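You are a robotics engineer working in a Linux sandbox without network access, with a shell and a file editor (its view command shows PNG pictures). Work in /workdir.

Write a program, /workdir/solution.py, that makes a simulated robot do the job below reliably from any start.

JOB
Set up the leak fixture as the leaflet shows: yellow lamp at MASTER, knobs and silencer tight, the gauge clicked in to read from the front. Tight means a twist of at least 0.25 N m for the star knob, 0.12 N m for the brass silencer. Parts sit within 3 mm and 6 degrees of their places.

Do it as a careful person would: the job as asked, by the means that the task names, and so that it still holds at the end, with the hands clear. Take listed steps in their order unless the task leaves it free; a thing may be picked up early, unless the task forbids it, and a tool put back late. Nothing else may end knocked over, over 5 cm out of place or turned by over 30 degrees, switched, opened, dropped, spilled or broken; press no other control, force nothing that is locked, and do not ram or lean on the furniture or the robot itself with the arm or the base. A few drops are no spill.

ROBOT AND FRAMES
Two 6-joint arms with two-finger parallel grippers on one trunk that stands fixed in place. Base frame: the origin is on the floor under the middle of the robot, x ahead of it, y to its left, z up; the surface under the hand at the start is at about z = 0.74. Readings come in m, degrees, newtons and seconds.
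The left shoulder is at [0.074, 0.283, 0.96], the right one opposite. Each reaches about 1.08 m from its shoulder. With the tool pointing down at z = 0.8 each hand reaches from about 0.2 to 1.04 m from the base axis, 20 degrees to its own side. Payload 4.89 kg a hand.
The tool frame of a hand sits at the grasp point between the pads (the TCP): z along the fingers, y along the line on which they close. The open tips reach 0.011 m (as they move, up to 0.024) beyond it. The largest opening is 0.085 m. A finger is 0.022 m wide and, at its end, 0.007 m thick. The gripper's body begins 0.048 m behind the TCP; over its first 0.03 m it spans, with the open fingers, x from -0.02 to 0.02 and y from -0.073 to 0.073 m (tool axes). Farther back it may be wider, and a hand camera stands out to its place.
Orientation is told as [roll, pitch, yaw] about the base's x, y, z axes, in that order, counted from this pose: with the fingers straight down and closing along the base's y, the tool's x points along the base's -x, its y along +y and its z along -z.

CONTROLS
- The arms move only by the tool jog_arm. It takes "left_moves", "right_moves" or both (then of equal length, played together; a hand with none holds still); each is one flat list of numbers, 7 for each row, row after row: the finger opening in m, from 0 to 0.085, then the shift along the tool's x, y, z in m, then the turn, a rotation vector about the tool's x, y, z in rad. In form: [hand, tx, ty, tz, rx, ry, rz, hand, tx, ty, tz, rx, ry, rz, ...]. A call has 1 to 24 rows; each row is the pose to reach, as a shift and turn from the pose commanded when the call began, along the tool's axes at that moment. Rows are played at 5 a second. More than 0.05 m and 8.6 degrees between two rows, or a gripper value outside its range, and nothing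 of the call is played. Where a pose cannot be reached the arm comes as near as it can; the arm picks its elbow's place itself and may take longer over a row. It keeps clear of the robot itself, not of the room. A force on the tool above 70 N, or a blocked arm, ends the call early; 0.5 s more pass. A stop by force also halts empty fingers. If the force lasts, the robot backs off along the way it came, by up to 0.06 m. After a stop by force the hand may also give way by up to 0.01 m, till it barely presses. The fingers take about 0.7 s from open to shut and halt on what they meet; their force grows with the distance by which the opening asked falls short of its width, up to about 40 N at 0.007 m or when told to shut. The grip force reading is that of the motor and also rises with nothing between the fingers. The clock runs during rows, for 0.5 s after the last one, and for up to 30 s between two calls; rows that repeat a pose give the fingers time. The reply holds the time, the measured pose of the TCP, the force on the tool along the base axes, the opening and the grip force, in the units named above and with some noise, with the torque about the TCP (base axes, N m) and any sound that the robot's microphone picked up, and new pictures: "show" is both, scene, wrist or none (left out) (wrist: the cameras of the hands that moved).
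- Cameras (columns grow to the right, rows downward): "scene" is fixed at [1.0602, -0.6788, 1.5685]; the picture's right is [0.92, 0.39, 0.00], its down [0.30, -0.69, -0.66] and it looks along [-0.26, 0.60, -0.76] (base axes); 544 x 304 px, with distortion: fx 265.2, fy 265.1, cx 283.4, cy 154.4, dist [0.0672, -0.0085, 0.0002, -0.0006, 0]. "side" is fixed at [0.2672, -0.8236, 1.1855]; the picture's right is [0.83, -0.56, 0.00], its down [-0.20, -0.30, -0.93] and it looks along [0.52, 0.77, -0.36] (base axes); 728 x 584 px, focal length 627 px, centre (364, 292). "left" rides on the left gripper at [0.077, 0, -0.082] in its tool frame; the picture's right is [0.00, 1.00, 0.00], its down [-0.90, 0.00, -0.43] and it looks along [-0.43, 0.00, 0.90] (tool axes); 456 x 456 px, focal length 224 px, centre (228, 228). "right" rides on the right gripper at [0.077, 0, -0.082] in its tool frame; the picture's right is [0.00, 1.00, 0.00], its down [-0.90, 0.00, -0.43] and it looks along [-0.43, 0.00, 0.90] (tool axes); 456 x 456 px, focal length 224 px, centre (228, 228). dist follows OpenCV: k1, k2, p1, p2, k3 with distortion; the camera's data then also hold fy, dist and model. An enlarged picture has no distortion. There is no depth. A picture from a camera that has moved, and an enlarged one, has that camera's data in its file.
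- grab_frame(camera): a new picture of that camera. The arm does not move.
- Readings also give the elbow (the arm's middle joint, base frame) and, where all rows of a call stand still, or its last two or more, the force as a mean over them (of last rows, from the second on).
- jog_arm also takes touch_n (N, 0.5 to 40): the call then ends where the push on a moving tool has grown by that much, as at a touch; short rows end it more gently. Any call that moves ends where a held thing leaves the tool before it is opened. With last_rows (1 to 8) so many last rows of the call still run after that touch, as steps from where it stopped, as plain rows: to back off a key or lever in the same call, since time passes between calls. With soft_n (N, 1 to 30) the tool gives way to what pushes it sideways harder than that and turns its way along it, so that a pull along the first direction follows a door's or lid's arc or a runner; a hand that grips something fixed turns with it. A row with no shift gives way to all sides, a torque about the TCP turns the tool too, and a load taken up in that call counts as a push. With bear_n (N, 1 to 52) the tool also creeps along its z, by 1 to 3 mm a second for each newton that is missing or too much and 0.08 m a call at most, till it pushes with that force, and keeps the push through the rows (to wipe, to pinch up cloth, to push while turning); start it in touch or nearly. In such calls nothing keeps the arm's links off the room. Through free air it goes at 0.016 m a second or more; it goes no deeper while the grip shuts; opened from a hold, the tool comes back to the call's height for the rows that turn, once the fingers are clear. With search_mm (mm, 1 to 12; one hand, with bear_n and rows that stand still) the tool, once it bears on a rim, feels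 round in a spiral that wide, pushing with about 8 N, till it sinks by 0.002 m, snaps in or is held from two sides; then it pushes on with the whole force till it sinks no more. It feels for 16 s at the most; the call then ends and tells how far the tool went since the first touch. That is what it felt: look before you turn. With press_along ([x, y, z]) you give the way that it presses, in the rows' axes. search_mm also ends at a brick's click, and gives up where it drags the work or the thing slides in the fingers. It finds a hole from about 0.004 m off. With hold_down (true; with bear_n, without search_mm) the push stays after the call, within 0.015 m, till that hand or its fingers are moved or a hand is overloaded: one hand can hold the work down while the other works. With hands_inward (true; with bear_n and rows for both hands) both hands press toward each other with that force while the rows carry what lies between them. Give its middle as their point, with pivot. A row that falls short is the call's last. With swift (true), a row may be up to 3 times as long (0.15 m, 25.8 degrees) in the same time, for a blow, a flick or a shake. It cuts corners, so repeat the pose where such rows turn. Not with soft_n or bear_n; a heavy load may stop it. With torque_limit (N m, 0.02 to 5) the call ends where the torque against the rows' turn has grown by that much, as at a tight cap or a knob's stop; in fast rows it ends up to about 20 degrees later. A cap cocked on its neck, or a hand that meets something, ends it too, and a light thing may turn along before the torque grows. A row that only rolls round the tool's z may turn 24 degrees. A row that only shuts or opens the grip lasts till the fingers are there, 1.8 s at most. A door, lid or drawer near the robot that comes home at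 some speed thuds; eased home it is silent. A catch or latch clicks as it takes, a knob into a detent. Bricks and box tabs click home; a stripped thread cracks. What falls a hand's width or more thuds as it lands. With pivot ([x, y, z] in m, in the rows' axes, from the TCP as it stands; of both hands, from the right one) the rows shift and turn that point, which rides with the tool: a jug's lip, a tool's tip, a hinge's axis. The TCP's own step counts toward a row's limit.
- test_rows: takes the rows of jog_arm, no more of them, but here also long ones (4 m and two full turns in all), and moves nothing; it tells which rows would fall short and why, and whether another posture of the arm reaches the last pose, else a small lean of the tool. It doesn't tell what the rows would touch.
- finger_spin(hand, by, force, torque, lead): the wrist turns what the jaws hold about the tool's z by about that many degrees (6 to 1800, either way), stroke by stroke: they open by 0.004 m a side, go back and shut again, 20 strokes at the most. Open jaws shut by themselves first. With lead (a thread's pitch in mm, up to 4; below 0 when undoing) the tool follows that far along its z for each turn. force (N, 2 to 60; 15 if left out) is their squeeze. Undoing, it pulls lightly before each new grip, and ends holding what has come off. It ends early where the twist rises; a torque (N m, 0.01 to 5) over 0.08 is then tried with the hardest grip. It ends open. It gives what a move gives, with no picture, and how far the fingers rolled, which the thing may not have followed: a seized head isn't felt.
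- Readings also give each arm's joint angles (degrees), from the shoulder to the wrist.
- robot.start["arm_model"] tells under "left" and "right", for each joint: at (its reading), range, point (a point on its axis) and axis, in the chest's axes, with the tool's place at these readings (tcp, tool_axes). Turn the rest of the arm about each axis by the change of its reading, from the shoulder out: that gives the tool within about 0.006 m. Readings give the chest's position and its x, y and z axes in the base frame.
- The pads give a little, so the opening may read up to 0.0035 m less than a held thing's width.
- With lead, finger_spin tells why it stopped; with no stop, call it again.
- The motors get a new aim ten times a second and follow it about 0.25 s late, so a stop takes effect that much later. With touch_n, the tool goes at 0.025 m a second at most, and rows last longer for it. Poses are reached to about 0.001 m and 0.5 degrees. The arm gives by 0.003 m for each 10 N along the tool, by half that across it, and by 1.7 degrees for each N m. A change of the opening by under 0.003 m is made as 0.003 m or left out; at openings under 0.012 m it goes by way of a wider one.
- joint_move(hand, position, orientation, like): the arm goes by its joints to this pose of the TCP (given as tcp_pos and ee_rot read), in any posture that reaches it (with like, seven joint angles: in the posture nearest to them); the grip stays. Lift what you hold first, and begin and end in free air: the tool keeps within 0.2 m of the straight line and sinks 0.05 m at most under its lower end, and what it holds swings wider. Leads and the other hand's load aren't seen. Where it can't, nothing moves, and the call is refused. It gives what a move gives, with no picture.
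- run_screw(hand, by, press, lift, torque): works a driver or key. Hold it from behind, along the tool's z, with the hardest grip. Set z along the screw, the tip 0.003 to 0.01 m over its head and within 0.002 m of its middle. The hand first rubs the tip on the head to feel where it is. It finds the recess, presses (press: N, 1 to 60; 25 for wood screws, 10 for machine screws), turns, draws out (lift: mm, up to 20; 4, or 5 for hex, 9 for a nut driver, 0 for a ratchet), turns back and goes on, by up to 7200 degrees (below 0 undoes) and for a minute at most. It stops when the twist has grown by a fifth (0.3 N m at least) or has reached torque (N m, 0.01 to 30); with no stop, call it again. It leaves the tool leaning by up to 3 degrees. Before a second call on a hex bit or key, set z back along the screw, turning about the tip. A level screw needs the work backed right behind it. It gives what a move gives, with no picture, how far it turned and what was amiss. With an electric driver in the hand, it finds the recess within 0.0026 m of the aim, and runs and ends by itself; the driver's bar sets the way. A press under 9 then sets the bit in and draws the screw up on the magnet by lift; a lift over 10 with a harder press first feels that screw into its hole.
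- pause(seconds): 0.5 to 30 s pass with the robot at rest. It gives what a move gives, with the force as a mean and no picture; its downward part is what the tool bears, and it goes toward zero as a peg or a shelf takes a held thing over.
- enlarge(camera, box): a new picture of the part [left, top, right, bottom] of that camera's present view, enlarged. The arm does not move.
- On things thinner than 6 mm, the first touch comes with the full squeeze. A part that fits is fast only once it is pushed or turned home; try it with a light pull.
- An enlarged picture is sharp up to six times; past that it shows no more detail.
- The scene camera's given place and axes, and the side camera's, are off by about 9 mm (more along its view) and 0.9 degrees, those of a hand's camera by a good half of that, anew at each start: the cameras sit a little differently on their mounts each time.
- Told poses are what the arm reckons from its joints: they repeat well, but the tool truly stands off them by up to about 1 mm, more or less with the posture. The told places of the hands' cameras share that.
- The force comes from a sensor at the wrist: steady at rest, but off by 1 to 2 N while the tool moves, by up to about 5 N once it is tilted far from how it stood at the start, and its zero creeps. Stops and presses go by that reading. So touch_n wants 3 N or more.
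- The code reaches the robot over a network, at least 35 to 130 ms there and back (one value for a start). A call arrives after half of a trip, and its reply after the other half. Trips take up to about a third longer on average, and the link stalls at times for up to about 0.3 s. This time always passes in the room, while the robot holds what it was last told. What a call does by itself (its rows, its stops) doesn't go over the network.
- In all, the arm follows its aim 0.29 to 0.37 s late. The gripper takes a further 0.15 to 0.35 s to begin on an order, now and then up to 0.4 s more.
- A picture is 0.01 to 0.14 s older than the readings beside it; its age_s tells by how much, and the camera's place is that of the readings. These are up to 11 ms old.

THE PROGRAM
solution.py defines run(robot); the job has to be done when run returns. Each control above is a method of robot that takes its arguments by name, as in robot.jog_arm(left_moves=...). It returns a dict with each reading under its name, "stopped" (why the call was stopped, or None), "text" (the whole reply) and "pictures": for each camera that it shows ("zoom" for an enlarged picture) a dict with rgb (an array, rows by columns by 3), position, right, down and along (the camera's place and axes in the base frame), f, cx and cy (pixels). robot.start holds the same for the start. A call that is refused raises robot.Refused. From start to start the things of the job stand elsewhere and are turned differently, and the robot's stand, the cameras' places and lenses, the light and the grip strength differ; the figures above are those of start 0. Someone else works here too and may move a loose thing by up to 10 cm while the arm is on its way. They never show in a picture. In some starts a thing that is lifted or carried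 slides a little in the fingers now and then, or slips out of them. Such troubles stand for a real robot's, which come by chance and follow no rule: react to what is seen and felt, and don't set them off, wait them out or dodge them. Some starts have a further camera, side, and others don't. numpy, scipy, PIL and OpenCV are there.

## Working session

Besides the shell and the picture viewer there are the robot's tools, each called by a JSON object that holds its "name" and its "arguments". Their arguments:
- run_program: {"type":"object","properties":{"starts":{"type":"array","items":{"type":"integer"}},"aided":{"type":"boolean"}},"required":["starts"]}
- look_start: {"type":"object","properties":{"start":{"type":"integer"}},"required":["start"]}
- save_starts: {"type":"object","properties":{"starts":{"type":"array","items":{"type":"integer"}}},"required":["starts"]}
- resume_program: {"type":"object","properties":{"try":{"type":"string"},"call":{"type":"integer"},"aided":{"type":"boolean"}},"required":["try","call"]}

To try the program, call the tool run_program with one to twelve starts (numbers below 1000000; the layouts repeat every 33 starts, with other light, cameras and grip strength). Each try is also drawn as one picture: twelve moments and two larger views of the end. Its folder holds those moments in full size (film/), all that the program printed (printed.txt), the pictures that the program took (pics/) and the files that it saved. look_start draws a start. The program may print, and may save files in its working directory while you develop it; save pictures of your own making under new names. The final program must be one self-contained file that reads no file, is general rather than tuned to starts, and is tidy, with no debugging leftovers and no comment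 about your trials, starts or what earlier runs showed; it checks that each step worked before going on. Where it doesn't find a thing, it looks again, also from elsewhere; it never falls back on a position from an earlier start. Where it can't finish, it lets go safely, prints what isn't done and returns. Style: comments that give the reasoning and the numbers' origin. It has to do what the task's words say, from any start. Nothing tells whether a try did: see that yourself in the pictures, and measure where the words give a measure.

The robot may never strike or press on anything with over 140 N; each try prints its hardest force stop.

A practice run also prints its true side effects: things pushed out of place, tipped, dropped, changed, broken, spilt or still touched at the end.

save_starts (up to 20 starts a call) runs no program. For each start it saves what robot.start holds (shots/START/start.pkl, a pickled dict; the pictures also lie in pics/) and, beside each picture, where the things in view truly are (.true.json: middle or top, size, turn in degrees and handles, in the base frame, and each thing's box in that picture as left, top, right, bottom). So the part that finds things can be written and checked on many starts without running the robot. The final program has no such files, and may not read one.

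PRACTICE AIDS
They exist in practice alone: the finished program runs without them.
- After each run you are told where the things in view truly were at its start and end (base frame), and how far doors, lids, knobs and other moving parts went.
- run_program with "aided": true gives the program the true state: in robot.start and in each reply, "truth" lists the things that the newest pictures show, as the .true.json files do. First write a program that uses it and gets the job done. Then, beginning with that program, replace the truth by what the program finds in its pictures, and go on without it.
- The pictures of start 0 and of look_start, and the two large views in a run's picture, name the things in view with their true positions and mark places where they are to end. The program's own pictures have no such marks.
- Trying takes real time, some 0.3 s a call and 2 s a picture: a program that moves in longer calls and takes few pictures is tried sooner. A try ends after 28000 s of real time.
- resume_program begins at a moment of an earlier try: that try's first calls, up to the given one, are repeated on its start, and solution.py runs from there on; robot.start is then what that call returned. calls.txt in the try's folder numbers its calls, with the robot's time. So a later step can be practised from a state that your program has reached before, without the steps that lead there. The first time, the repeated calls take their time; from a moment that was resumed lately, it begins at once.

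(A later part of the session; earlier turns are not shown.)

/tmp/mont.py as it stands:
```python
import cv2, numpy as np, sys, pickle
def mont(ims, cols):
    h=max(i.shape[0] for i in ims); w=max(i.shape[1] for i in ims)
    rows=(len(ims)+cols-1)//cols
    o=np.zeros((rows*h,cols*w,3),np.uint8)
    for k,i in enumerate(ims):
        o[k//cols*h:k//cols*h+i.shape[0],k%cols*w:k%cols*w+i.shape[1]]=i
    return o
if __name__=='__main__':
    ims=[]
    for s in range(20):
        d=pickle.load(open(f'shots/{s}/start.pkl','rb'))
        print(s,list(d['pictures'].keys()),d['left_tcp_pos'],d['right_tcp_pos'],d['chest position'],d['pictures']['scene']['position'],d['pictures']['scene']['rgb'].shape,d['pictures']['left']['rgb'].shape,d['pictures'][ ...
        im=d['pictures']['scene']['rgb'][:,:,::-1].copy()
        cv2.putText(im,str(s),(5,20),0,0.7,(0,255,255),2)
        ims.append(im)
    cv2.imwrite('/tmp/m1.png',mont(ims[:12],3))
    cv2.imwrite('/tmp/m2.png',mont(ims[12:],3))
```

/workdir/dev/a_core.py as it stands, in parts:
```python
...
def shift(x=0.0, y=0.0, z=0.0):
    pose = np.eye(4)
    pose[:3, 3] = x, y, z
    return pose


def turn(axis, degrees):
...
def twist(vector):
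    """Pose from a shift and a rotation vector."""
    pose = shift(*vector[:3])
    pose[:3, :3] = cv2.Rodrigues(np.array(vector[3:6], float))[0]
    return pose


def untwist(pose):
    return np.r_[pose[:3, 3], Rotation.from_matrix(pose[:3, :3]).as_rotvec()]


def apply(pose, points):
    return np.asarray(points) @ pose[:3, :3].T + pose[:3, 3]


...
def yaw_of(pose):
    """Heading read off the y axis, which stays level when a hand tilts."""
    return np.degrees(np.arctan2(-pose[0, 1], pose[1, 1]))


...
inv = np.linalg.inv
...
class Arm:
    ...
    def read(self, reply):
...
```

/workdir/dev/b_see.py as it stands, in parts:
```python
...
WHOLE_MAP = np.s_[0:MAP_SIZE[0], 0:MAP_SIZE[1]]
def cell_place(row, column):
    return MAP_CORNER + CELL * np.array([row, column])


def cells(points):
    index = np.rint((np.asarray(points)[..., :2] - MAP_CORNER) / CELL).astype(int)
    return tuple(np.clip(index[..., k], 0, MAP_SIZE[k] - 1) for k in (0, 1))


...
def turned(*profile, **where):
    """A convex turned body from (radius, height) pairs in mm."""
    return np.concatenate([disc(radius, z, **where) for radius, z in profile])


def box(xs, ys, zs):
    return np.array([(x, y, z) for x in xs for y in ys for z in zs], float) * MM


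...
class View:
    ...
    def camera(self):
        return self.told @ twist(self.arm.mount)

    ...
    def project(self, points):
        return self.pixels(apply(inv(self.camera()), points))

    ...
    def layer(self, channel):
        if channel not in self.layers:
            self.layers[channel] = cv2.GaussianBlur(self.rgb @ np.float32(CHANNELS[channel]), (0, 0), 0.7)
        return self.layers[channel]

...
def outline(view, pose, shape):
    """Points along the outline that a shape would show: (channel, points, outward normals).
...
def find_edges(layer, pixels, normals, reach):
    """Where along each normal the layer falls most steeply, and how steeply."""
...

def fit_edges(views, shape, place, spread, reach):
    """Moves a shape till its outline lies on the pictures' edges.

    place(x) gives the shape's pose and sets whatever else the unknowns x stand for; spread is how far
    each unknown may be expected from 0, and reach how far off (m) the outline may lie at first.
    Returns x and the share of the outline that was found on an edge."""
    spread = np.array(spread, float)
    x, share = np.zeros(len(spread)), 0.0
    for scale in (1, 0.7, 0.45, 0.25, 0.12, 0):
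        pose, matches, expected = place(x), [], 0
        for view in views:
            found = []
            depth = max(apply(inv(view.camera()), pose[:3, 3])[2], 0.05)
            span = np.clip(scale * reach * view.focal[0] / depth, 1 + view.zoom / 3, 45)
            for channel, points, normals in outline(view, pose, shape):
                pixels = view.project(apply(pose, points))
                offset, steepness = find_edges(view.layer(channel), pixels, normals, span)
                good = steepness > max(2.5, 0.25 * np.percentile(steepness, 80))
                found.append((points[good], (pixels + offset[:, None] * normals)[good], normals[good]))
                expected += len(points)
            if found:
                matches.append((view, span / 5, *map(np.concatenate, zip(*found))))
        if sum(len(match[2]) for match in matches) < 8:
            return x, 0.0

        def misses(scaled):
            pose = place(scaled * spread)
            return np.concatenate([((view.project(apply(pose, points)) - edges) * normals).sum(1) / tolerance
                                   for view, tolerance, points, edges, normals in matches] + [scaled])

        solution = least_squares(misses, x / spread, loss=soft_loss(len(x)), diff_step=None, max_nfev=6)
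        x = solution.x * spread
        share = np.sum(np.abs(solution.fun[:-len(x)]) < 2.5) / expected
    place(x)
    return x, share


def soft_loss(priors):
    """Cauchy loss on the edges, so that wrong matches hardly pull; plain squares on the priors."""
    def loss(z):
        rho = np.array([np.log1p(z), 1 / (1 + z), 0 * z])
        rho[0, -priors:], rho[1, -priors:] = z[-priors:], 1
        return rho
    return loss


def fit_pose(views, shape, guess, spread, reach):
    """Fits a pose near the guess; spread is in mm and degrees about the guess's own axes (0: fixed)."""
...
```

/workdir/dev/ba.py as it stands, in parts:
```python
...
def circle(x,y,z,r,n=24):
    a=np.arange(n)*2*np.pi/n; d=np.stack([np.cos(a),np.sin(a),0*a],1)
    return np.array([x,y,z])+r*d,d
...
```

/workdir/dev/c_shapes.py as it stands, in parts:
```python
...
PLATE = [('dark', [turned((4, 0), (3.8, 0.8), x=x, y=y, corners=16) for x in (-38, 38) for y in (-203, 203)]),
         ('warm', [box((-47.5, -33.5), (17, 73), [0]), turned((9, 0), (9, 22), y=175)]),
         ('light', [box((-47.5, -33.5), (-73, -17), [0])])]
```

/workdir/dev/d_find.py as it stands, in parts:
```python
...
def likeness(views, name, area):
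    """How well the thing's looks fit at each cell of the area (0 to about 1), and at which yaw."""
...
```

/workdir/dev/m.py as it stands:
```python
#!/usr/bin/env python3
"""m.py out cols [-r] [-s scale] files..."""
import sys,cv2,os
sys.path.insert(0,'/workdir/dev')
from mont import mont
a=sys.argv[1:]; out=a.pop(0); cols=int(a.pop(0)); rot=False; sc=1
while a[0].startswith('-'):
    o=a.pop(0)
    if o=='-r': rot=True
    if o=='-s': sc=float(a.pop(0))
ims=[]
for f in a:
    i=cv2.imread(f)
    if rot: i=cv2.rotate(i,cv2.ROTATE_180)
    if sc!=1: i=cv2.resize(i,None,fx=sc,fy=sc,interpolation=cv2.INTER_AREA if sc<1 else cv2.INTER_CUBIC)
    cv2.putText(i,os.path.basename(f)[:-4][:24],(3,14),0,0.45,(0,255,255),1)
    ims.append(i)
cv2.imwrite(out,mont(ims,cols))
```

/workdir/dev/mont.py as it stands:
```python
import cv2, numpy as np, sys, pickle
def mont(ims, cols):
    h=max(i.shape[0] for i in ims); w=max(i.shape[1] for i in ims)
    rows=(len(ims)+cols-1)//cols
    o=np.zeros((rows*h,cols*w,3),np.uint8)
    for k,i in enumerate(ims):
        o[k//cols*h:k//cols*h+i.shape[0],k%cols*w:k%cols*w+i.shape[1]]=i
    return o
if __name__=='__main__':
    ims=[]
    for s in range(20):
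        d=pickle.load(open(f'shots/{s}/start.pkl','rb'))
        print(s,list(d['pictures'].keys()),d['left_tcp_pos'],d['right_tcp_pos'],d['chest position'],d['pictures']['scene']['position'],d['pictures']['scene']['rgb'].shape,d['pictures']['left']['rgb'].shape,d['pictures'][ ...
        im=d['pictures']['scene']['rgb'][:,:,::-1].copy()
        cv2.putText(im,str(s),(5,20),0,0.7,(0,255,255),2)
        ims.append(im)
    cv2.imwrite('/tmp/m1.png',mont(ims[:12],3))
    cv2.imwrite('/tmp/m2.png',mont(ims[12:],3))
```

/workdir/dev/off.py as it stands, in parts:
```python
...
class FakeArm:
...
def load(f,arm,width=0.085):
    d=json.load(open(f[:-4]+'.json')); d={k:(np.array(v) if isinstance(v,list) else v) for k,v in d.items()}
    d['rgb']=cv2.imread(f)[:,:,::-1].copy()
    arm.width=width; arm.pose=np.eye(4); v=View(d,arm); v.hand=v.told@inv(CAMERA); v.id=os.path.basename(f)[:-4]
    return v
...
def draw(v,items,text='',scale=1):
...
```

{"name": "run_program", "arguments": {"starts": [3,5,9,15]}}

```text
start 3: the program ran to its end; ended at 60 s after 34 calls; force stops 0; side effects: none; picture: runs/013_start3/film.png
truly, at the start (base frame, m): nylon nest middle [0.638, 0.197, 0.755], turned 124.0 degrees; seal ring middle [0.684, -0.191, 0.754], turned -122.0 degrees; master marker lamp middle [0.794, -0.075, 0.753], turned 7.0 degrees; test bell middle [0.655, 0.335, 0.758], turned -129.0 degrees; nylon nest middle [0.81, 0.187, 0.755], turned -49.0 degrees; seal ring middle [0.636, -0.267, 0.754], turned -122.0 degrees; marker lamp middle [0.813, 0.063, 0.753], turned -55.0 degrees; test bell middle [0.794, 0.306, 0.758], turned 115.0 degrees; clamp bar middle [0.623, 0.011, 0.747], turned 159.0 degrees; star knob middle [0.795, -0.392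, 0.752], turned -76.0 degrees; star knob middle [0.928, -0.38, 0.752], turned -104.0 degrees; pressure gauge middle [0.991, 0.43, 0.761], turned -48.0 degrees; brass silencer middle [0.95, 0.275, 0.773], turned -118.0 degrees; seal rest middle [0.66, -0.229, 0.746], turned -122.0 degrees
truly, at the end (base frame, m): nylon nest middle [0.638, 0.197, 0.755], turned 124.0 degrees; seal ring middle [0.684, -0.191, 0.754], turned -122.0 degrees; master marker lamp middle [0.794, -0.075, 0.753], turned 7.0 degrees; test bell middle [0.655, 0.335, 0.758], turned -129.0 degrees; nylon nest middle [0.81, 0.187, 0.755], turned -49.0 degrees; seal ring middle [0.636, -0.267, 0.754], turned -122.0 degrees; marker lamp middle [0.813, 0.063, 0.753], turned -55.0 degrees; test bell middle [0.794, 0.306, 0.758], turned 115.0 degrees; clamp bar middle [0.623, 0.011, 0.747], turned 159.0 degrees; star knob middle [0.795, -0.392, 0.752], turned -76.0 degrees; star knob middle [0.928, -0.38, 0.752], turned -104.0 degrees; pressure gauge middle [0.991, 0.43, 0.761], turned -48.0 degrees; brass silencer middle [0.95, 0.275, 0.773], turned -118.0 degrees; seal rest middle [0.66, -0.229, 0.746], turned -122.0 degrees
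plate [ 0.95  -0.008  0.762] 2 1.145614
left [ 0.94401 -0.00189  0.76796] [ -5.77   6.32   5.96 -34.85  -2.28  -5.73   2.21 -13.24  16.82  -0.18] 0.24290220820189273
right [ 0.94673 -0.00641  0.75942] [-3.220e+00  1.700e+00 -2.580e+00 -4.910e+01  8.860e+00  1.000e-02
  3.070e+00 -2.400e+00 -2.097e+01  1.392e+01] 0.4790697674418605

start 5: the program ran to its end; ended at 60 s after 34 calls; force stops 0; side effects: none; picture: runs/013_start5/film.png
truly, at the start (base frame, m): nylon nest middle [0.804, 0.342, 0.755], turned -137.0 degrees; seal ring middle [0.704, -0.175, 0.754], turned -52.0 degrees; master marker lamp middle [0.74, -0.037, 0.753], turned -101.0 degrees; test bell middle [0.786, 0.512, 0.758], turned -132.0 degrees; nylon nest middle [0.615, 0.314, 0.755], turned -73.0 degrees; seal ring middle [0.759, -0.247, 0.754], turned -52.0 degrees; marker lamp middle [0.775, 0.126, 0.753], turned -26.0 degrees; test bell middle [0.818, 0.242, 0.758], turned -80.0 degrees; clamp bar middle [0.633, 0.099, 0.747], turned 67.0 degrees; star knob middle [0.798, -0.363, 0.752], turned 164.0 degrees; star knob middle [0.911, -0.324, 0.752], turned 64.0 degrees; pressure gauge middle [1.01, 0.37, 0.767], turned -41.0 degrees; brass silencer middle [0.987, 0.311, 0.773], turned -111.0 degrees; seal rest middle [0.732, -0.211, 0.746], turned -52.0 degrees
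truly, at the end (base frame, m): nylon nest middle [0.804, 0.342, 0.755], turned -137.0 degrees; seal ring middle [0.704, -0.175, 0.754], turned -52.0 degrees; master marker lamp middle [0.74, -0.037, 0.753], turned -101.0 degrees; test bell middle [0.786, 0.512, 0.758], turned -132.0 degrees; nylon nest middle [0.615, 0.314, 0.755], turned -73.0 degrees; seal ring middle [0.759, -0.247, 0.754], turned -52.0 degrees; marker lamp middle [0.775, 0.126, 0.753], turned -26.0 degrees; test bell middle [0.818, 0.242, 0.758], turned -80.0 degrees; clamp bar middle [0.633, 0.099, 0.747], turned 67.0 degrees; star knob middle [0.798, -0.363, 0.752], turned 164.0 degrees; star knob middle [0.911, -0.324, 0.752], turned 64.0 degrees; pressure gauge middle [1.01, 0.37, 0.767], turned -41.0 degrees; brass silencer middle [0.987, 0.311, 0.773], turned -111.0 degrees; seal rest middle [0.732, -0.211, 0.746], turned -52.0 degrees
plate [ 0.89  -0.004  0.762] 0 1.2069968
left [8.9109e-01 5.3000e-04 7.6245e-01] [1.09 4.53 0.45 1.17 0.18 7.01 0.01 2.61 6.69 2.34] 0.76640625
right [ 8.9008e-01 -6.6000e-04  7.6181e-01] [ 0.08  3.34 -0.19  1.26 -1.23 -6.09  1.05 -3.65  7.51 -6.93] 0.7825679475164011

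start 9: the program ran to its end; ended at 61 s after 34 calls; force stops 0; side effects: none; picture: runs/013_start9/film.png
truly, at the start (base frame, m): nylon nest middle [0.554, 0.196, 0.755], turned 98.0 degrees; seal ring middle [0.625, -0.307, 0.754], turned -95.0 degrees; master marker lamp middle [0.726, -0.077, 0.753], turned -73.0 degrees; test bell middle [0.688, 0.408, 0.758], turned 87.0 degrees; nylon nest middle [0.584, -0.008, 0.755], turned 53.0 degrees; seal ring middle [0.618, -0.396, 0.754], turned -95.0 degrees; marker lamp middle [0.74, 0.03, 0.753], turned 114.0 degrees; test bell middle [0.791, 0.232, 0.758], turned 0.0 degrees; clamp bar middle [0.648, -0.238, 0.747], turned 0.0 degrees; star knob middle [0.707, -0.394, 0.752], turned -120.0 degrees; star knob middle [0.815, -0.323, 0.752], turned 67.0 degrees; pressure gauge middle [1.018, 0.39, 0.761], turned -39.0 degrees; brass silencer middle [0.921, 0.227, 0.773], turned -85.0 degrees; fittings holder middle [0.918, 0.263, 0.75], turned -85.0 degrees; seal rest middle [0.621, -0.351, 0.746], turned -95.0 degrees
truly, at the end (base frame, m): nylon nest middle [0.554, 0.196, 0.755], turned 98.0 degrees; seal ring middle [0.625, -0.307, 0.754], turned -95.0 degrees; master marker lamp middle [0.726, -0.077, 0.753], turned -73.0 degrees; test bell middle [0.688, 0.408, 0.758], turned 87.0 degrees; nylon nest middle [0.584, -0.008, 0.755], turned 53.0 degrees; seal ring middle [0.618, -0.396, 0.754], turned -95.0 degrees; marker lamp middle [0.74, 0.03, 0.753], turned 114.0 degrees; test bell middle [0.791, 0.232, 0.758], turned 0.0 degrees; clamp bar middle [0.648, -0.238, 0.747], turned 0.0 degrees; star knob middle [0.707, -0.394, 0.752], turned -120.0 degrees; star knob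 middle [0.815, -0.323, 0.752], turned 67.0 degrees; pressure gauge middle [1.018, 0.39, 0.761], turned -39.0 degrees; brass silencer middle [0.921, 0.227, 0.773], turned -85.0 degrees; seal rest middle [0.621, -0.351, 0.746], turned -95.0 degrees; fittings holder middle [0.918, 0.263, 0.75], turned -85.0 degrees
plate [ 0.888 -0.048  0.762] 0 1.2629958
left [ 0.88957 -0.0493   0.76371] [ 1.57 -1.3   1.71 -1.36 -4.46  0.35 -4.09 -0.59  4.61 -4.07] 0.5153970826580226
right [ 0.8884  -0.04971  0.76143] [ 0.4  -1.71 -0.57  1.76 -5.39 -5.   -3.29 -5.83  7.23  6.28] 0.7084468664850136

start 15: the program ran to its end; ended at 60 s after 34 calls; force stops 0; side effects: none; picture: runs/013_start15/film.png
truly, at the start (base frame, m): nylon nest middle [0.767, 0.177, 0.755], turned -83.0 degrees; seal ring middle [0.758, -0.399, 0.754], turned -94.0 degrees; master marker lamp middle [0.714, -0.185, 0.753], turned -30.0 degrees; test bell middle [0.787, 0.268, 0.758], turned -169.0 degrees; nylon nest middle [0.657, -0.087, 0.755], turned 92.0 degrees; seal ring middle [0.751, -0.489, 0.754], turned -94.0 degrees; marker lamp middle [0.752, -0.117, 0.753], turned 43.0 degrees; test bell middle [0.733, 0.019, 0.758], turned 23.0 degrees; clamp bar middle [0.562, -0.281, 0.747], turned 92.0 degrees; star knob middle [0.838, -0.445, 0.752], turned -77.0 degrees; star knob middle [0.858, -0.514, 0.752], turned -119.0 degrees; pressure gauge middle [0.946, 0.252, 0.767], turned -2.0 degrees; brass silencer middle [0.911, 0.133, 0.751], turned 0.0 degrees
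truly, at the end (base frame, m): nylon nest middle [0.767, 0.177, 0.755], turned -83.0 degrees; seal ring middle [0.758, -0.399, 0.754], turned -94.0 degrees; master marker lamp middle [0.714, -0.185, 0.753], turned -30.0 degrees; test bell middle [0.787, 0.268, 0.758], turned -169.0 degrees; nylon nest middle [0.657, -0.087, 0.755], turned 92.0 degrees; seal ring middle [0.751, -0.489, 0.754], turned -94.0 degrees; marker lamp middle [0.752, -0.117, 0.753], turned 43.0 degrees; test bell middle [0.733, 0.019, 0.758], turned 23.0 degrees; clamp bar middle [0.562, -0.281, 0.747], turned 92.0 degrees; star knob middle [0.838, -0.445, 0.752], turned -77.0 degrees; star knob middle [0.858, -0.514, 0.752], turned -119.0 degrees; pressure gauge middle [0.946, 0.252, 0.767], turned -2.0 degrees; brass silencer middle [0.911, 0.133, 0.751], turned 0.0 degrees; seal rest middle [0.754, -0.444, 0.746], turned -94.0 degrees
plate [ 0.89  -0.104  0.762] 0 1.243889
left [ 0.88921 -0.10041  0.76267] [-0.79  3.59  0.67 -2.51 -2.23 -0.06  5.58 -3.31  2.5   7.46] 0.7839607201309329
right [ 0.89018 -0.09969  0.76111] [ 0.18  4.31 -0.89  0.59 -0.98  4.73  1.35 -1.04  1.14 -2.62] 0.7915921288014311
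```

```bash
ls -la --time-style=full-iso /workdir/runs | tail -5
```

```text
drwxr-xr-x  4 agent agent 4096 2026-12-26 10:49:44.966949053 +0000 012_start0
drwxr-xr-x  4 agent agent 4096 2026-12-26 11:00:10.822975451 +0000 013_start15
drwxr-xr-x  4 agent agent 4096 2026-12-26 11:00:09.262975385 +0000 013_start3
drwxr-xr-x  4 agent agent 4096 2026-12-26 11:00:08.442975351 +0000 013_start5
drwxr-xr-x  4 agent agent 4096 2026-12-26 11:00:07.170975297 +0000 013_start9
```

```bash
cd /workdir/dev; ls ../runs/013_start3/pics/*.png | xargs -n1 basename | tr '\n' ' '; python3 m.py /tmp/a.png 4 -s 1 $(ls ../runs/013_start3/pics/*.png | grep -v 000_ | sed -n '6,9p;13,16p') $(ls ../runs/013_start9/pics/*.png | grep -v 000_ | sed -n '6,9p;13,16p')
```

```text
000_left.png 000_right.png 000_scene.png 000_side.png 002_left.png 004_right.png 007_left.png 009_left.png 011_left.png 014_left.png 016_left.png 019_left.png 021_left.png 025_right.png 027_right.png 030_right.png 032_right.png 035_right.png 037_right.png 040_right.png 
```

View /tmp/a.png

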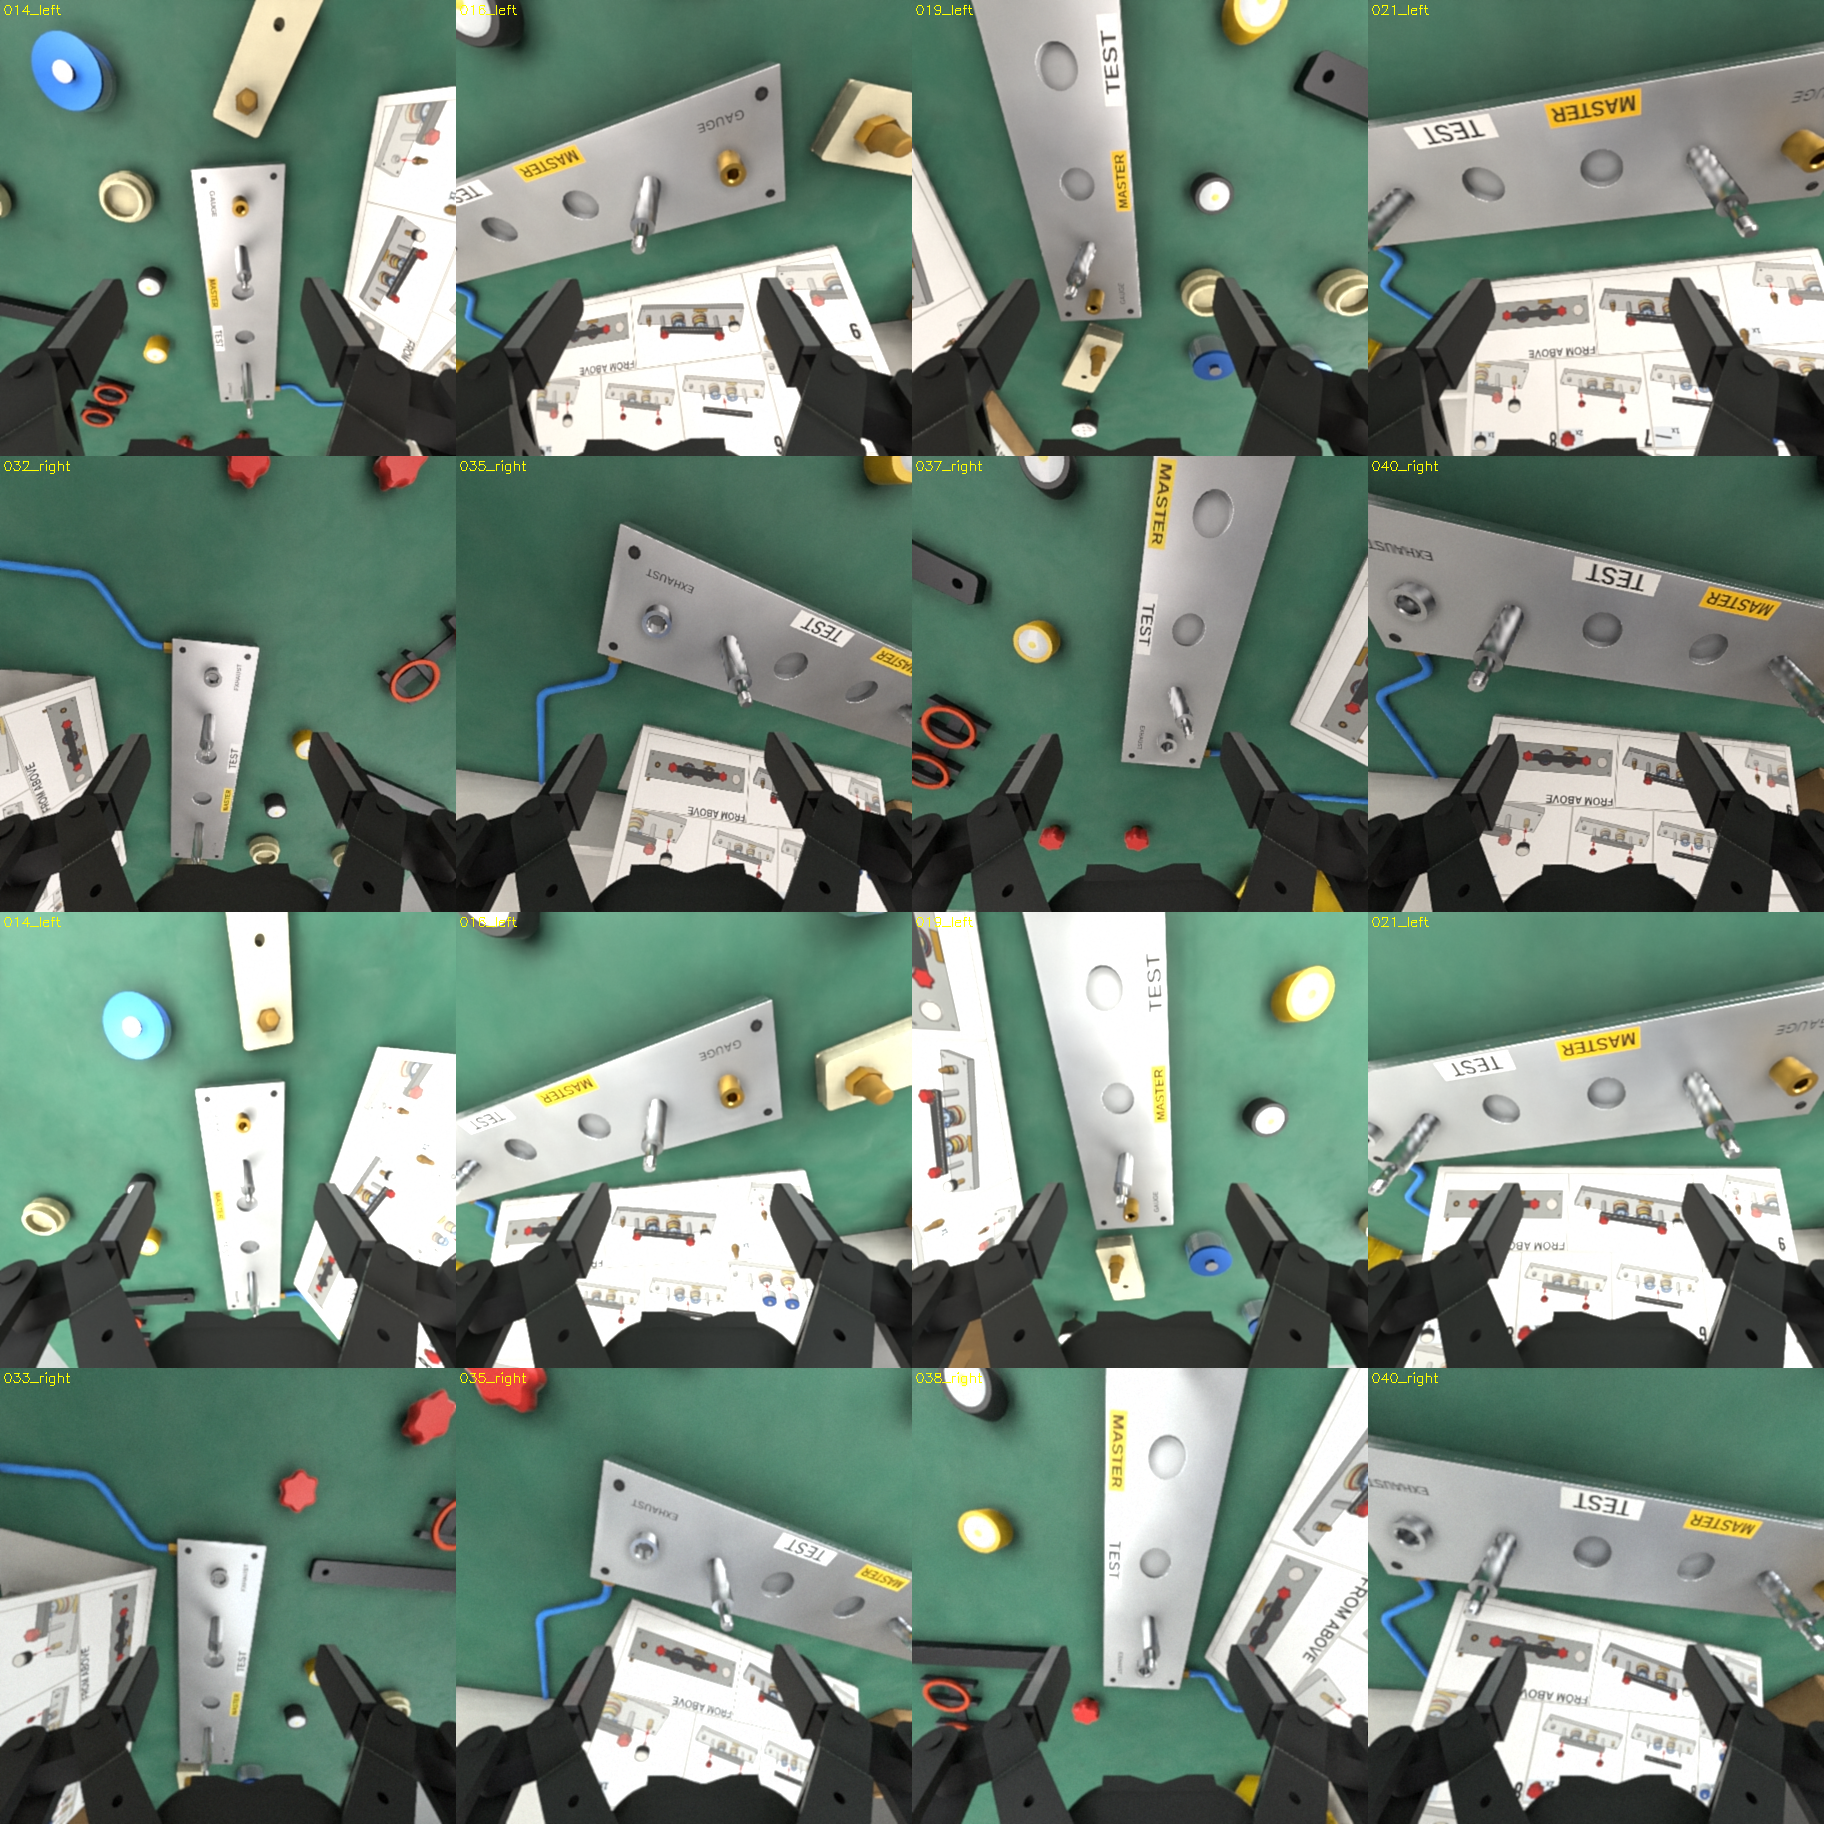

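```bash
cd /workdir/dev; python3 - <<'EOF'
s=open('b_see.py').read()
a=s.index("def fit_edges"); b=s.index("def soft_loss")
s=s[:a]+'''def fit_edges(views, shape, place, spread, reach):
    """Moves a shape till its outline lies on the pictures' edges.

    place(x) gives the shape's pose and sets whatever else the unknowns x stand for; spread is how far
    each unknown may be expected from 0, and reach how far off (m) the outline may lie at first. One more
    unknown takes up the fraction of a pixel by which glare widens an outline all round.
    Returns x and the share of the outline that was found on an edge."""
    spread = np.array([*spread, 0.1])
    scaled, share = np.zeros(len(spread)), 0.0
    for scale in (1, 0.7, 0.45, 0.25, 0.12, 0):
        pose, matches, expected = place((scaled * spread)[:-1]), [], 0
        for view in views:
            found = []
            depth = max(apply(inv(view.camera()), pose[:3, 3])[2], 0.05)
            span = np.clip(scale * reach * view.focal[0] / depth, 1 + view.zoom / 3, 45)
            for channel, points, normals in outline(view, pose, shape):
                pixels = view.project(apply(pose, points))
                offset, steepness = find_edges(view.layer(channel), pixels, normals, span)
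                good = steepness > max(2.5, 0.25 * np.percentile(steepness, 80))
                found.append((points[good], (pixels + offset[:, None] * normals)[good], normals[good]))
                expected += len(points)
            if found:
                matches.append((view, span / 5, *map(np.concatenate, zip(*found))))
        if sum(len(match[2]) for match in matches) < 8:
            return (scaled * spread)[:-1], 0.0

        def misses(scaled):
            *x, glare = scaled * spread
            pose = place(np.array(x))
            return np.concatenate([(((view.project(apply(pose, points)) - edges) * normals).sum(1) + glare) / tolerance
                                   for view, tolerance, points, edges, normals in matches] + [scaled])

        solution = least_squares(misses, scaled, loss=soft_loss(len(scaled)), max_nfev=6)
        scaled = solution.x
        share = np.sum(np.abs(solution.fun[:-len(scaled)]) < 2.5) / expected
    place((scaled * spread)[:-1])
    fit_edges.glare=scaled[-1]*.1
    return (scaled * spread)[:-1], share


'''+s[b:]
open('b_see.py','w').write(s)
s=open('c_shapes.py').read()
s=s[:s.index("PLATE =")]+'''PLATE = [('red', [box((-50, 50), (-215, 215), [0])]),
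         ('dark', [turned((4, 0), (3.8, 0.8), x=x, y=y, corners=16) for x in (-38, 38) for y in (-203, 203)]),
         ('warm', [box((-47.5, -33.5), (17, 73), [0]), turned((9, 0), (9, 22), y=175)])]
'''
open('c_shapes.py','w').write(s)
s=open('off.py').read()
s+='''
def loadall(D,arms):
    V={'left':[],'right':[]}
    for f in sorted(glob.glob(D+'/pics/*.png')):
        for s in V:
            if s in os.path.basename(f): V[s].append(load(f,arms[s]))
    return V
def truth(k):
    T={}
    for f in glob.glob(f'/workdir/shots/{k%33}/pics/*.true.json'):
        for t in json.load(open(f))['things']: T[(t['name'],tuple(t['centre']))]=t
    return list(T.values())
'''
open('off.py','w').write(s)
EOF
cat > t4.py <<'EOF'
from off import *
import time
np.set_printoptions(suppress=True,linewidth=200)
ims=[]; M={}
for k,g in ((3,shift(.95,-.008,.762)@turn('z',2)),(5,shift(.89,-.004,.762)),(9,shift(.888,-.048,.762)),(15,shift(.89,-.104,.762))):
    arms={s:FakeArm(s) for s in('left','right')}
    V=loadall(f'../runs/013_start{k}',arms)
    for s,a in arms.items():
        def place(x):
            a.mount=x[3:]; return g@twist([*x[:2],0,0,0,x[2]])
        t=time.time()
        x,sh=fit_edges(V[s][1:],PLATE,place,[.01,.01,.02]+[.005]*3+[.01]*3,.02)
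        P=place(x); print(k,s,np.round(P[:3,3]*1000,2),round(yaw_of(P),2),np.round(x[3:]*1000,2),round(sh,2),round(fit_edges.glare,2),round(time.time()-t,1))
        M[k,s]=(x[3:],P)
        # independent check: finger tips
        for v in V[s]: v.layers.pop('hand',None)
        v=V[s][1]; v.layers['hand']=np.ones((456,456),np.uint8)
        tip=11
        F=[('dark',[box((-11,11),(42.5*q,49.5*q),(tip-60,tip)) for q in(-1,1)])]
        v.layers['hand'][330:]=0
        Q,sh=fit_pose([v],F,v.hand,(3,3,3,0,0,0),.003); print('     fingers',np.round(untwist(inv(v.hand)@Q)[:3]*1000,2),round(sh,2),round(fit_edges.glare,2))
        ims+= [draw(V[s][-3],[(P,PLATE)]),draw(v,[(Q,F)])]
pickle.dump(M,open('/tmp/M.pkl','wb'))
cv2.imwrite('/tmp/a.png',mont(ims[:12],4))
EOF
python3 t4.py
```

```text
3 left [939.85   1.59 762.  ] 0.07 [ 5.7  -1.62  8.42  3.03  6.3   6.48] 0.72 0.52 0.4
     fingers [ 0.32 -0.55  0.07] 0.38 -0.4
3 right [940.07  -0.13 762.  ] 0.07 [-0.7  -2.94 -2.43  3.22  1.81  9.45] 0.82 0.38 0.4
     fingers [ 0.39 -0.04 -0.48] 0.35 0.03
5 left [891.18   0.32 762.  ] 0.12 [-0.03  6.78  0.76  1.96  6.52  1.97] 0.75 0.3 0.3
     fingers [-0.55 -0.31 -0.34] 0.42 0.03
5 right [890.24  -0.4  762.  ] 0.01 [-1.59 -5.64  1.76 -3.36 10.21 -5.45] 0.66 0.45 0.4
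     fingers [ 3.95 -0.37  0.48] 0.37 0.06
9 left [891.04 -48.87 762.  ] 0.12 [-3.83 -0.67 -1.66 -4.53  3.76 -4.95] 0.71 0.57 0.4
     fingers [ 0.88  0.4  -0.72] 0.38 -0.02
9 right [889.03 -49.98 762.  ] -0.09 [-6.15 -3.92 -2.92 -4.72  9.05 10.17] 0.67 0.49 0.3
     fingers [ 2.69 -0.34 -0.82] 0.3 0.2
15 left [ 889.36 -100.89  762.  ] -0.04 [-2.73 -0.65  7.08 -4.54  2.33  6.26] 0.65 0.37 0.3
     fingers [ 0.56 -0.79  0.59] 0.43 0.3
15 right [890.18 -99.59 762.  ] 0.04 [-1.45  5.83  0.5  -0.37  2.97 -1.69] 0.86 0.3 0.3
     fingers [-0.21 -0.49 -1.28] 0.39 0.02
```

View /tmp/a.png

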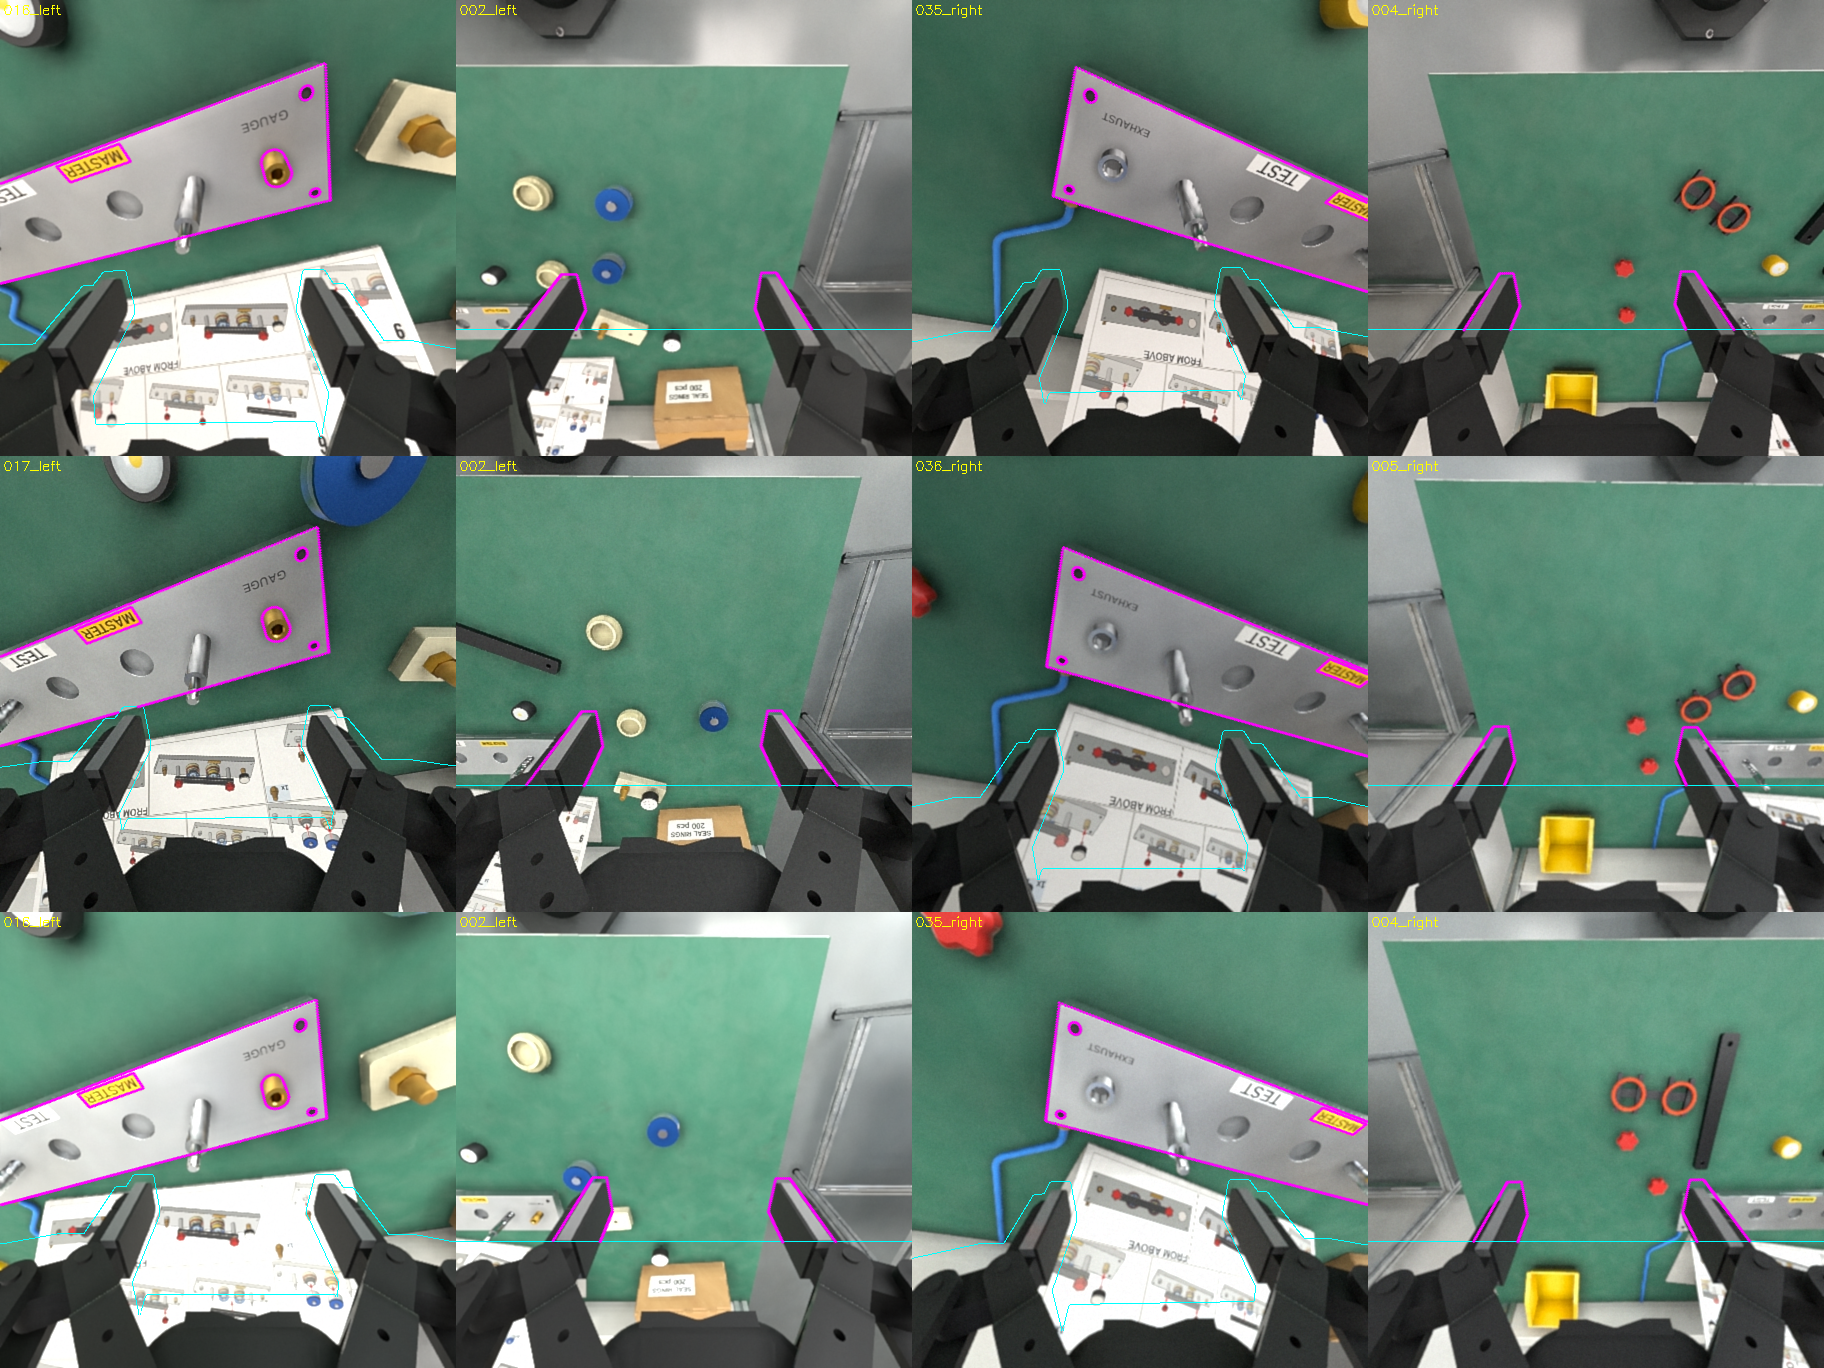

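```bash
cd /workdir/dev; cat > t5.py <<'EOF'
from off import *
import time
np.set_printoptions(suppress=True,linewidth=200)
M=pickle.load(open('/tmp/M.pkl','rb'))
NM={'nest':'nylon nest','ring':'seal ring','yellow lamp':'master marker lamp','black lamp':'marker lamp','bell':'test bell','bar':'clamp bar','knob':'star knob','gauge':'pressure gauge','silencer':'brass silencer','holder':'fittings holder'}
for k in (3,5,9,15):
    arms={s:FakeArm(s,M[k,s][0]) for s in('left','right')}
    V=loadall(f'../runs/013_start{k}',arms); V=V['left']+V['right']; T=truth(k); print('START',k)
    P=M[k,'left'][1]
    for n in NM:
        t=time.time(); s,y=likeness(V,n,WHOLE_MAP); t=time.time()-t
        cv2.fillConvexPoly(s,np.int32(np.array(cells(apply(P,box((-50,50),(-215,215),[0])[[0,1,3,2]]))).T[:,::-1]),0)
        out=[]
        for j in range(4):
            i=np.unravel_index(s.argmax(),s.shape); p=cell_place(*i)
            d=[(np.hypot(*(p-q['centre'][:2]))*1000,q['name']) for q in T]; d,nm=min(d)
            out.append(f"{s[i]:.2f}"+(f"*{d:.0f}" if nm==NM[n] and d<20 else f"({nm[:12] if d<30 else np.round(p,2)})"))
            cv2.circle(s,i[::-1],15 if n not in('bar','holder') else 50,0,-1)
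        print('  ',n.ljust(12),round(t,1),*out)
EOF
python3 t5.py
```

```text
START 3
   nest         0.4 1.03*2 1.02*4 0.82([ 0.54 -0.7 ]) 0.80([0.99 0.34])
   ring         0.2 1.09*1 1.08*1 0.55(seal rest) 0.55(seal rest)
   yellow lamp  0.3 1.09*1 0.61([1.15 0.48]) 0.58([1.15 0.42]) 0.58([1.14 0.52])
   black lamp   0.3 1.15*1 0.99([ 0.89 -0.7 ]) 0.95([ 0.86 -0.7 ]) 0.90([ 0.92 -0.7 ])
   bell         0.2 1.04*3 1.03*2 0.38(test bell) 0.36([0.62 0.33])
   bar          3.0 1.04*1 0.81([ 0.69 -0.71]) 0.78([1.1 0.7]) 0.76([1.   0.71])
   knob         0.2 1.02*4 1.02*3 0.48(seal ring) 0.48(seal rest)
   gauge        0.3 0.90([0.45 0.13]) 0.89([ 0.44 -0.42]) 0.87([ 0.85 -0.69]) 0.87([0.45 0.33])
   silencer     0.2 1.10*1 0.84([1.22 0.4 ]) 0.82([1.18 0.4 ]) 0.82([1.13 0.41])
   holder       1.6 1.10([0.97 0.31]) 1.01([ 1.09 -0.71]) 0.91([ 0.53 -0.71]) 0.90([ 1.1 -0.1])
START 5
   nest         0.4 1.05*2 1.02*2 0.90([1.12 0.43]) 0.84([ 0.51 -0.7 ])
   ring         0.2 1.10*1 1.09*1 0.54(seal rest) 0.54(seal rest)
   yellow lamp  0.3 1.10*1 0.62([1.09 0.48]) 0.61([1.1  0.42]) 0.60([1.09 0.53])
   black lamp   0.3 1.16*1 1.04([ 0.86 -0.7 ]) 1.03([ 1.23 -0.63]) 1.00([ 0.9 -0.7])
   bell         0.2 1.04*2 1.03*2 0.38(test bell) 0.38(test bell)
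   bar          3.2 1.02*1 0.84([ 0.67 -0.7 ]) 0.77([0.62 0.71]) 0.75([0.98 0.7 ])
   knob         0.2 1.02*4 1.02*4 0.48(seal ring) 0.46(seal rest)
   gauge        0.3 1.12([ 1.2  -0.61]) 1.05([0.52 0.71]) 1.05*2 0.99([ 0.98 -0.71])
   silencer     0.2 1.10*1 0.91([1.08 0.49]) 0.88([1.08 0.46]) 0.84([1.08 0.43])
   holder       1.6 1.00([ 1.07 -0.7 ]) 1.00([ 0.48 -0.71]) 0.98([0.99 0.34]) 0.92([0.39 0.53])
START 9
   nest         0.4 1.04*2 1.03*4 0.83([1.05 0.39]) 0.77([0.91 0.31])
   ring         0.2 1.10*2 1.09*1 0.56(seal rest) 0.55(seal rest)
   yellow lamp  0.3 0.83*1 0.67([1.1  0.37]) 0.63([1.09 0.43]) 0.59([1.09 0.47])
   black lamp   0.3 1.14*0 0.87([ 1.23 -0.68]) 0.75(pressure gau) 0.74([0.51 0.69])
   bell         0.2 1.03*2 0.96*2 0.38(test bell) 0.38([0.66 0.41])
   bar          3.0 1.04*2 0.77([0.39 0.31]) 0.68([0.84 0.67]) 0.68([ 0.55 -0.24])
   knob         0.2 1.03*5 1.02*4 0.51(seal rest) 0.49(seal ring)
   gauge        0.3 1.20([ 1.19 -0.66]) 0.95*4 0.89([0.59 0.64]) 0.86([1.23 0.29])
   silencer     0.2 1.10*1 0.92([1.08 0.44]) 0.91([1.08 0.41]) 0.83([1.08 0.36])
   holder       1.5 1.11*1 0.90([ 0.39 -0.65]) 0.88([ 0.39 -0.54]) 0.84([0.39 0.13])
START 15
   nest         0.4 1.04*3 1.02*1 0.72([0.52 0.61]) 0.71([0.96 0.18])
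   ring         0.2 1.10*1 1.09*1 0.53([ 0.86 -0.48]) 0.53([ 0.78 -0.45])
   yellow lamp  0.3 1.10*1 0.59([1.1  0.36]) 0.57([1.09 0.39]) 0.57([1.1  0.33])
   black lamp   0.3 1.17*1 0.77(pressure gau) 0.71([ 0.39 -0.26]) 0.70([0.4 0.2])
   bell         0.2 1.03*1 1.03*1 0.38([0.79 0.24]) 0.38(test bell)
   bar          2.8 1.03*2 0.68([ 0.57 -0.38]) 0.65([ 0.56 -0.18]) 0.58([0.68 0.61])
   knob         0.2 1.03*6 1.02*4 0.49(seal ring) 0.46(seal ring)
   gauge        0.3 1.17([0.51 0.71]) 1.09([ 0.39 -0.27]) 1.00*2 0.96([0.55 0.68])
   silencer     0.2 1.05*9 0.83(master marke) 0.82([1.08 0.4 ]) 0.81([1.08 0.36])
   holder       1.5 1.02([0.95 0.22]) 0.94([0.39 0.47]) 0.89([ 0.39 -0.49]) 0.89([ 1.04 -0.14])
```

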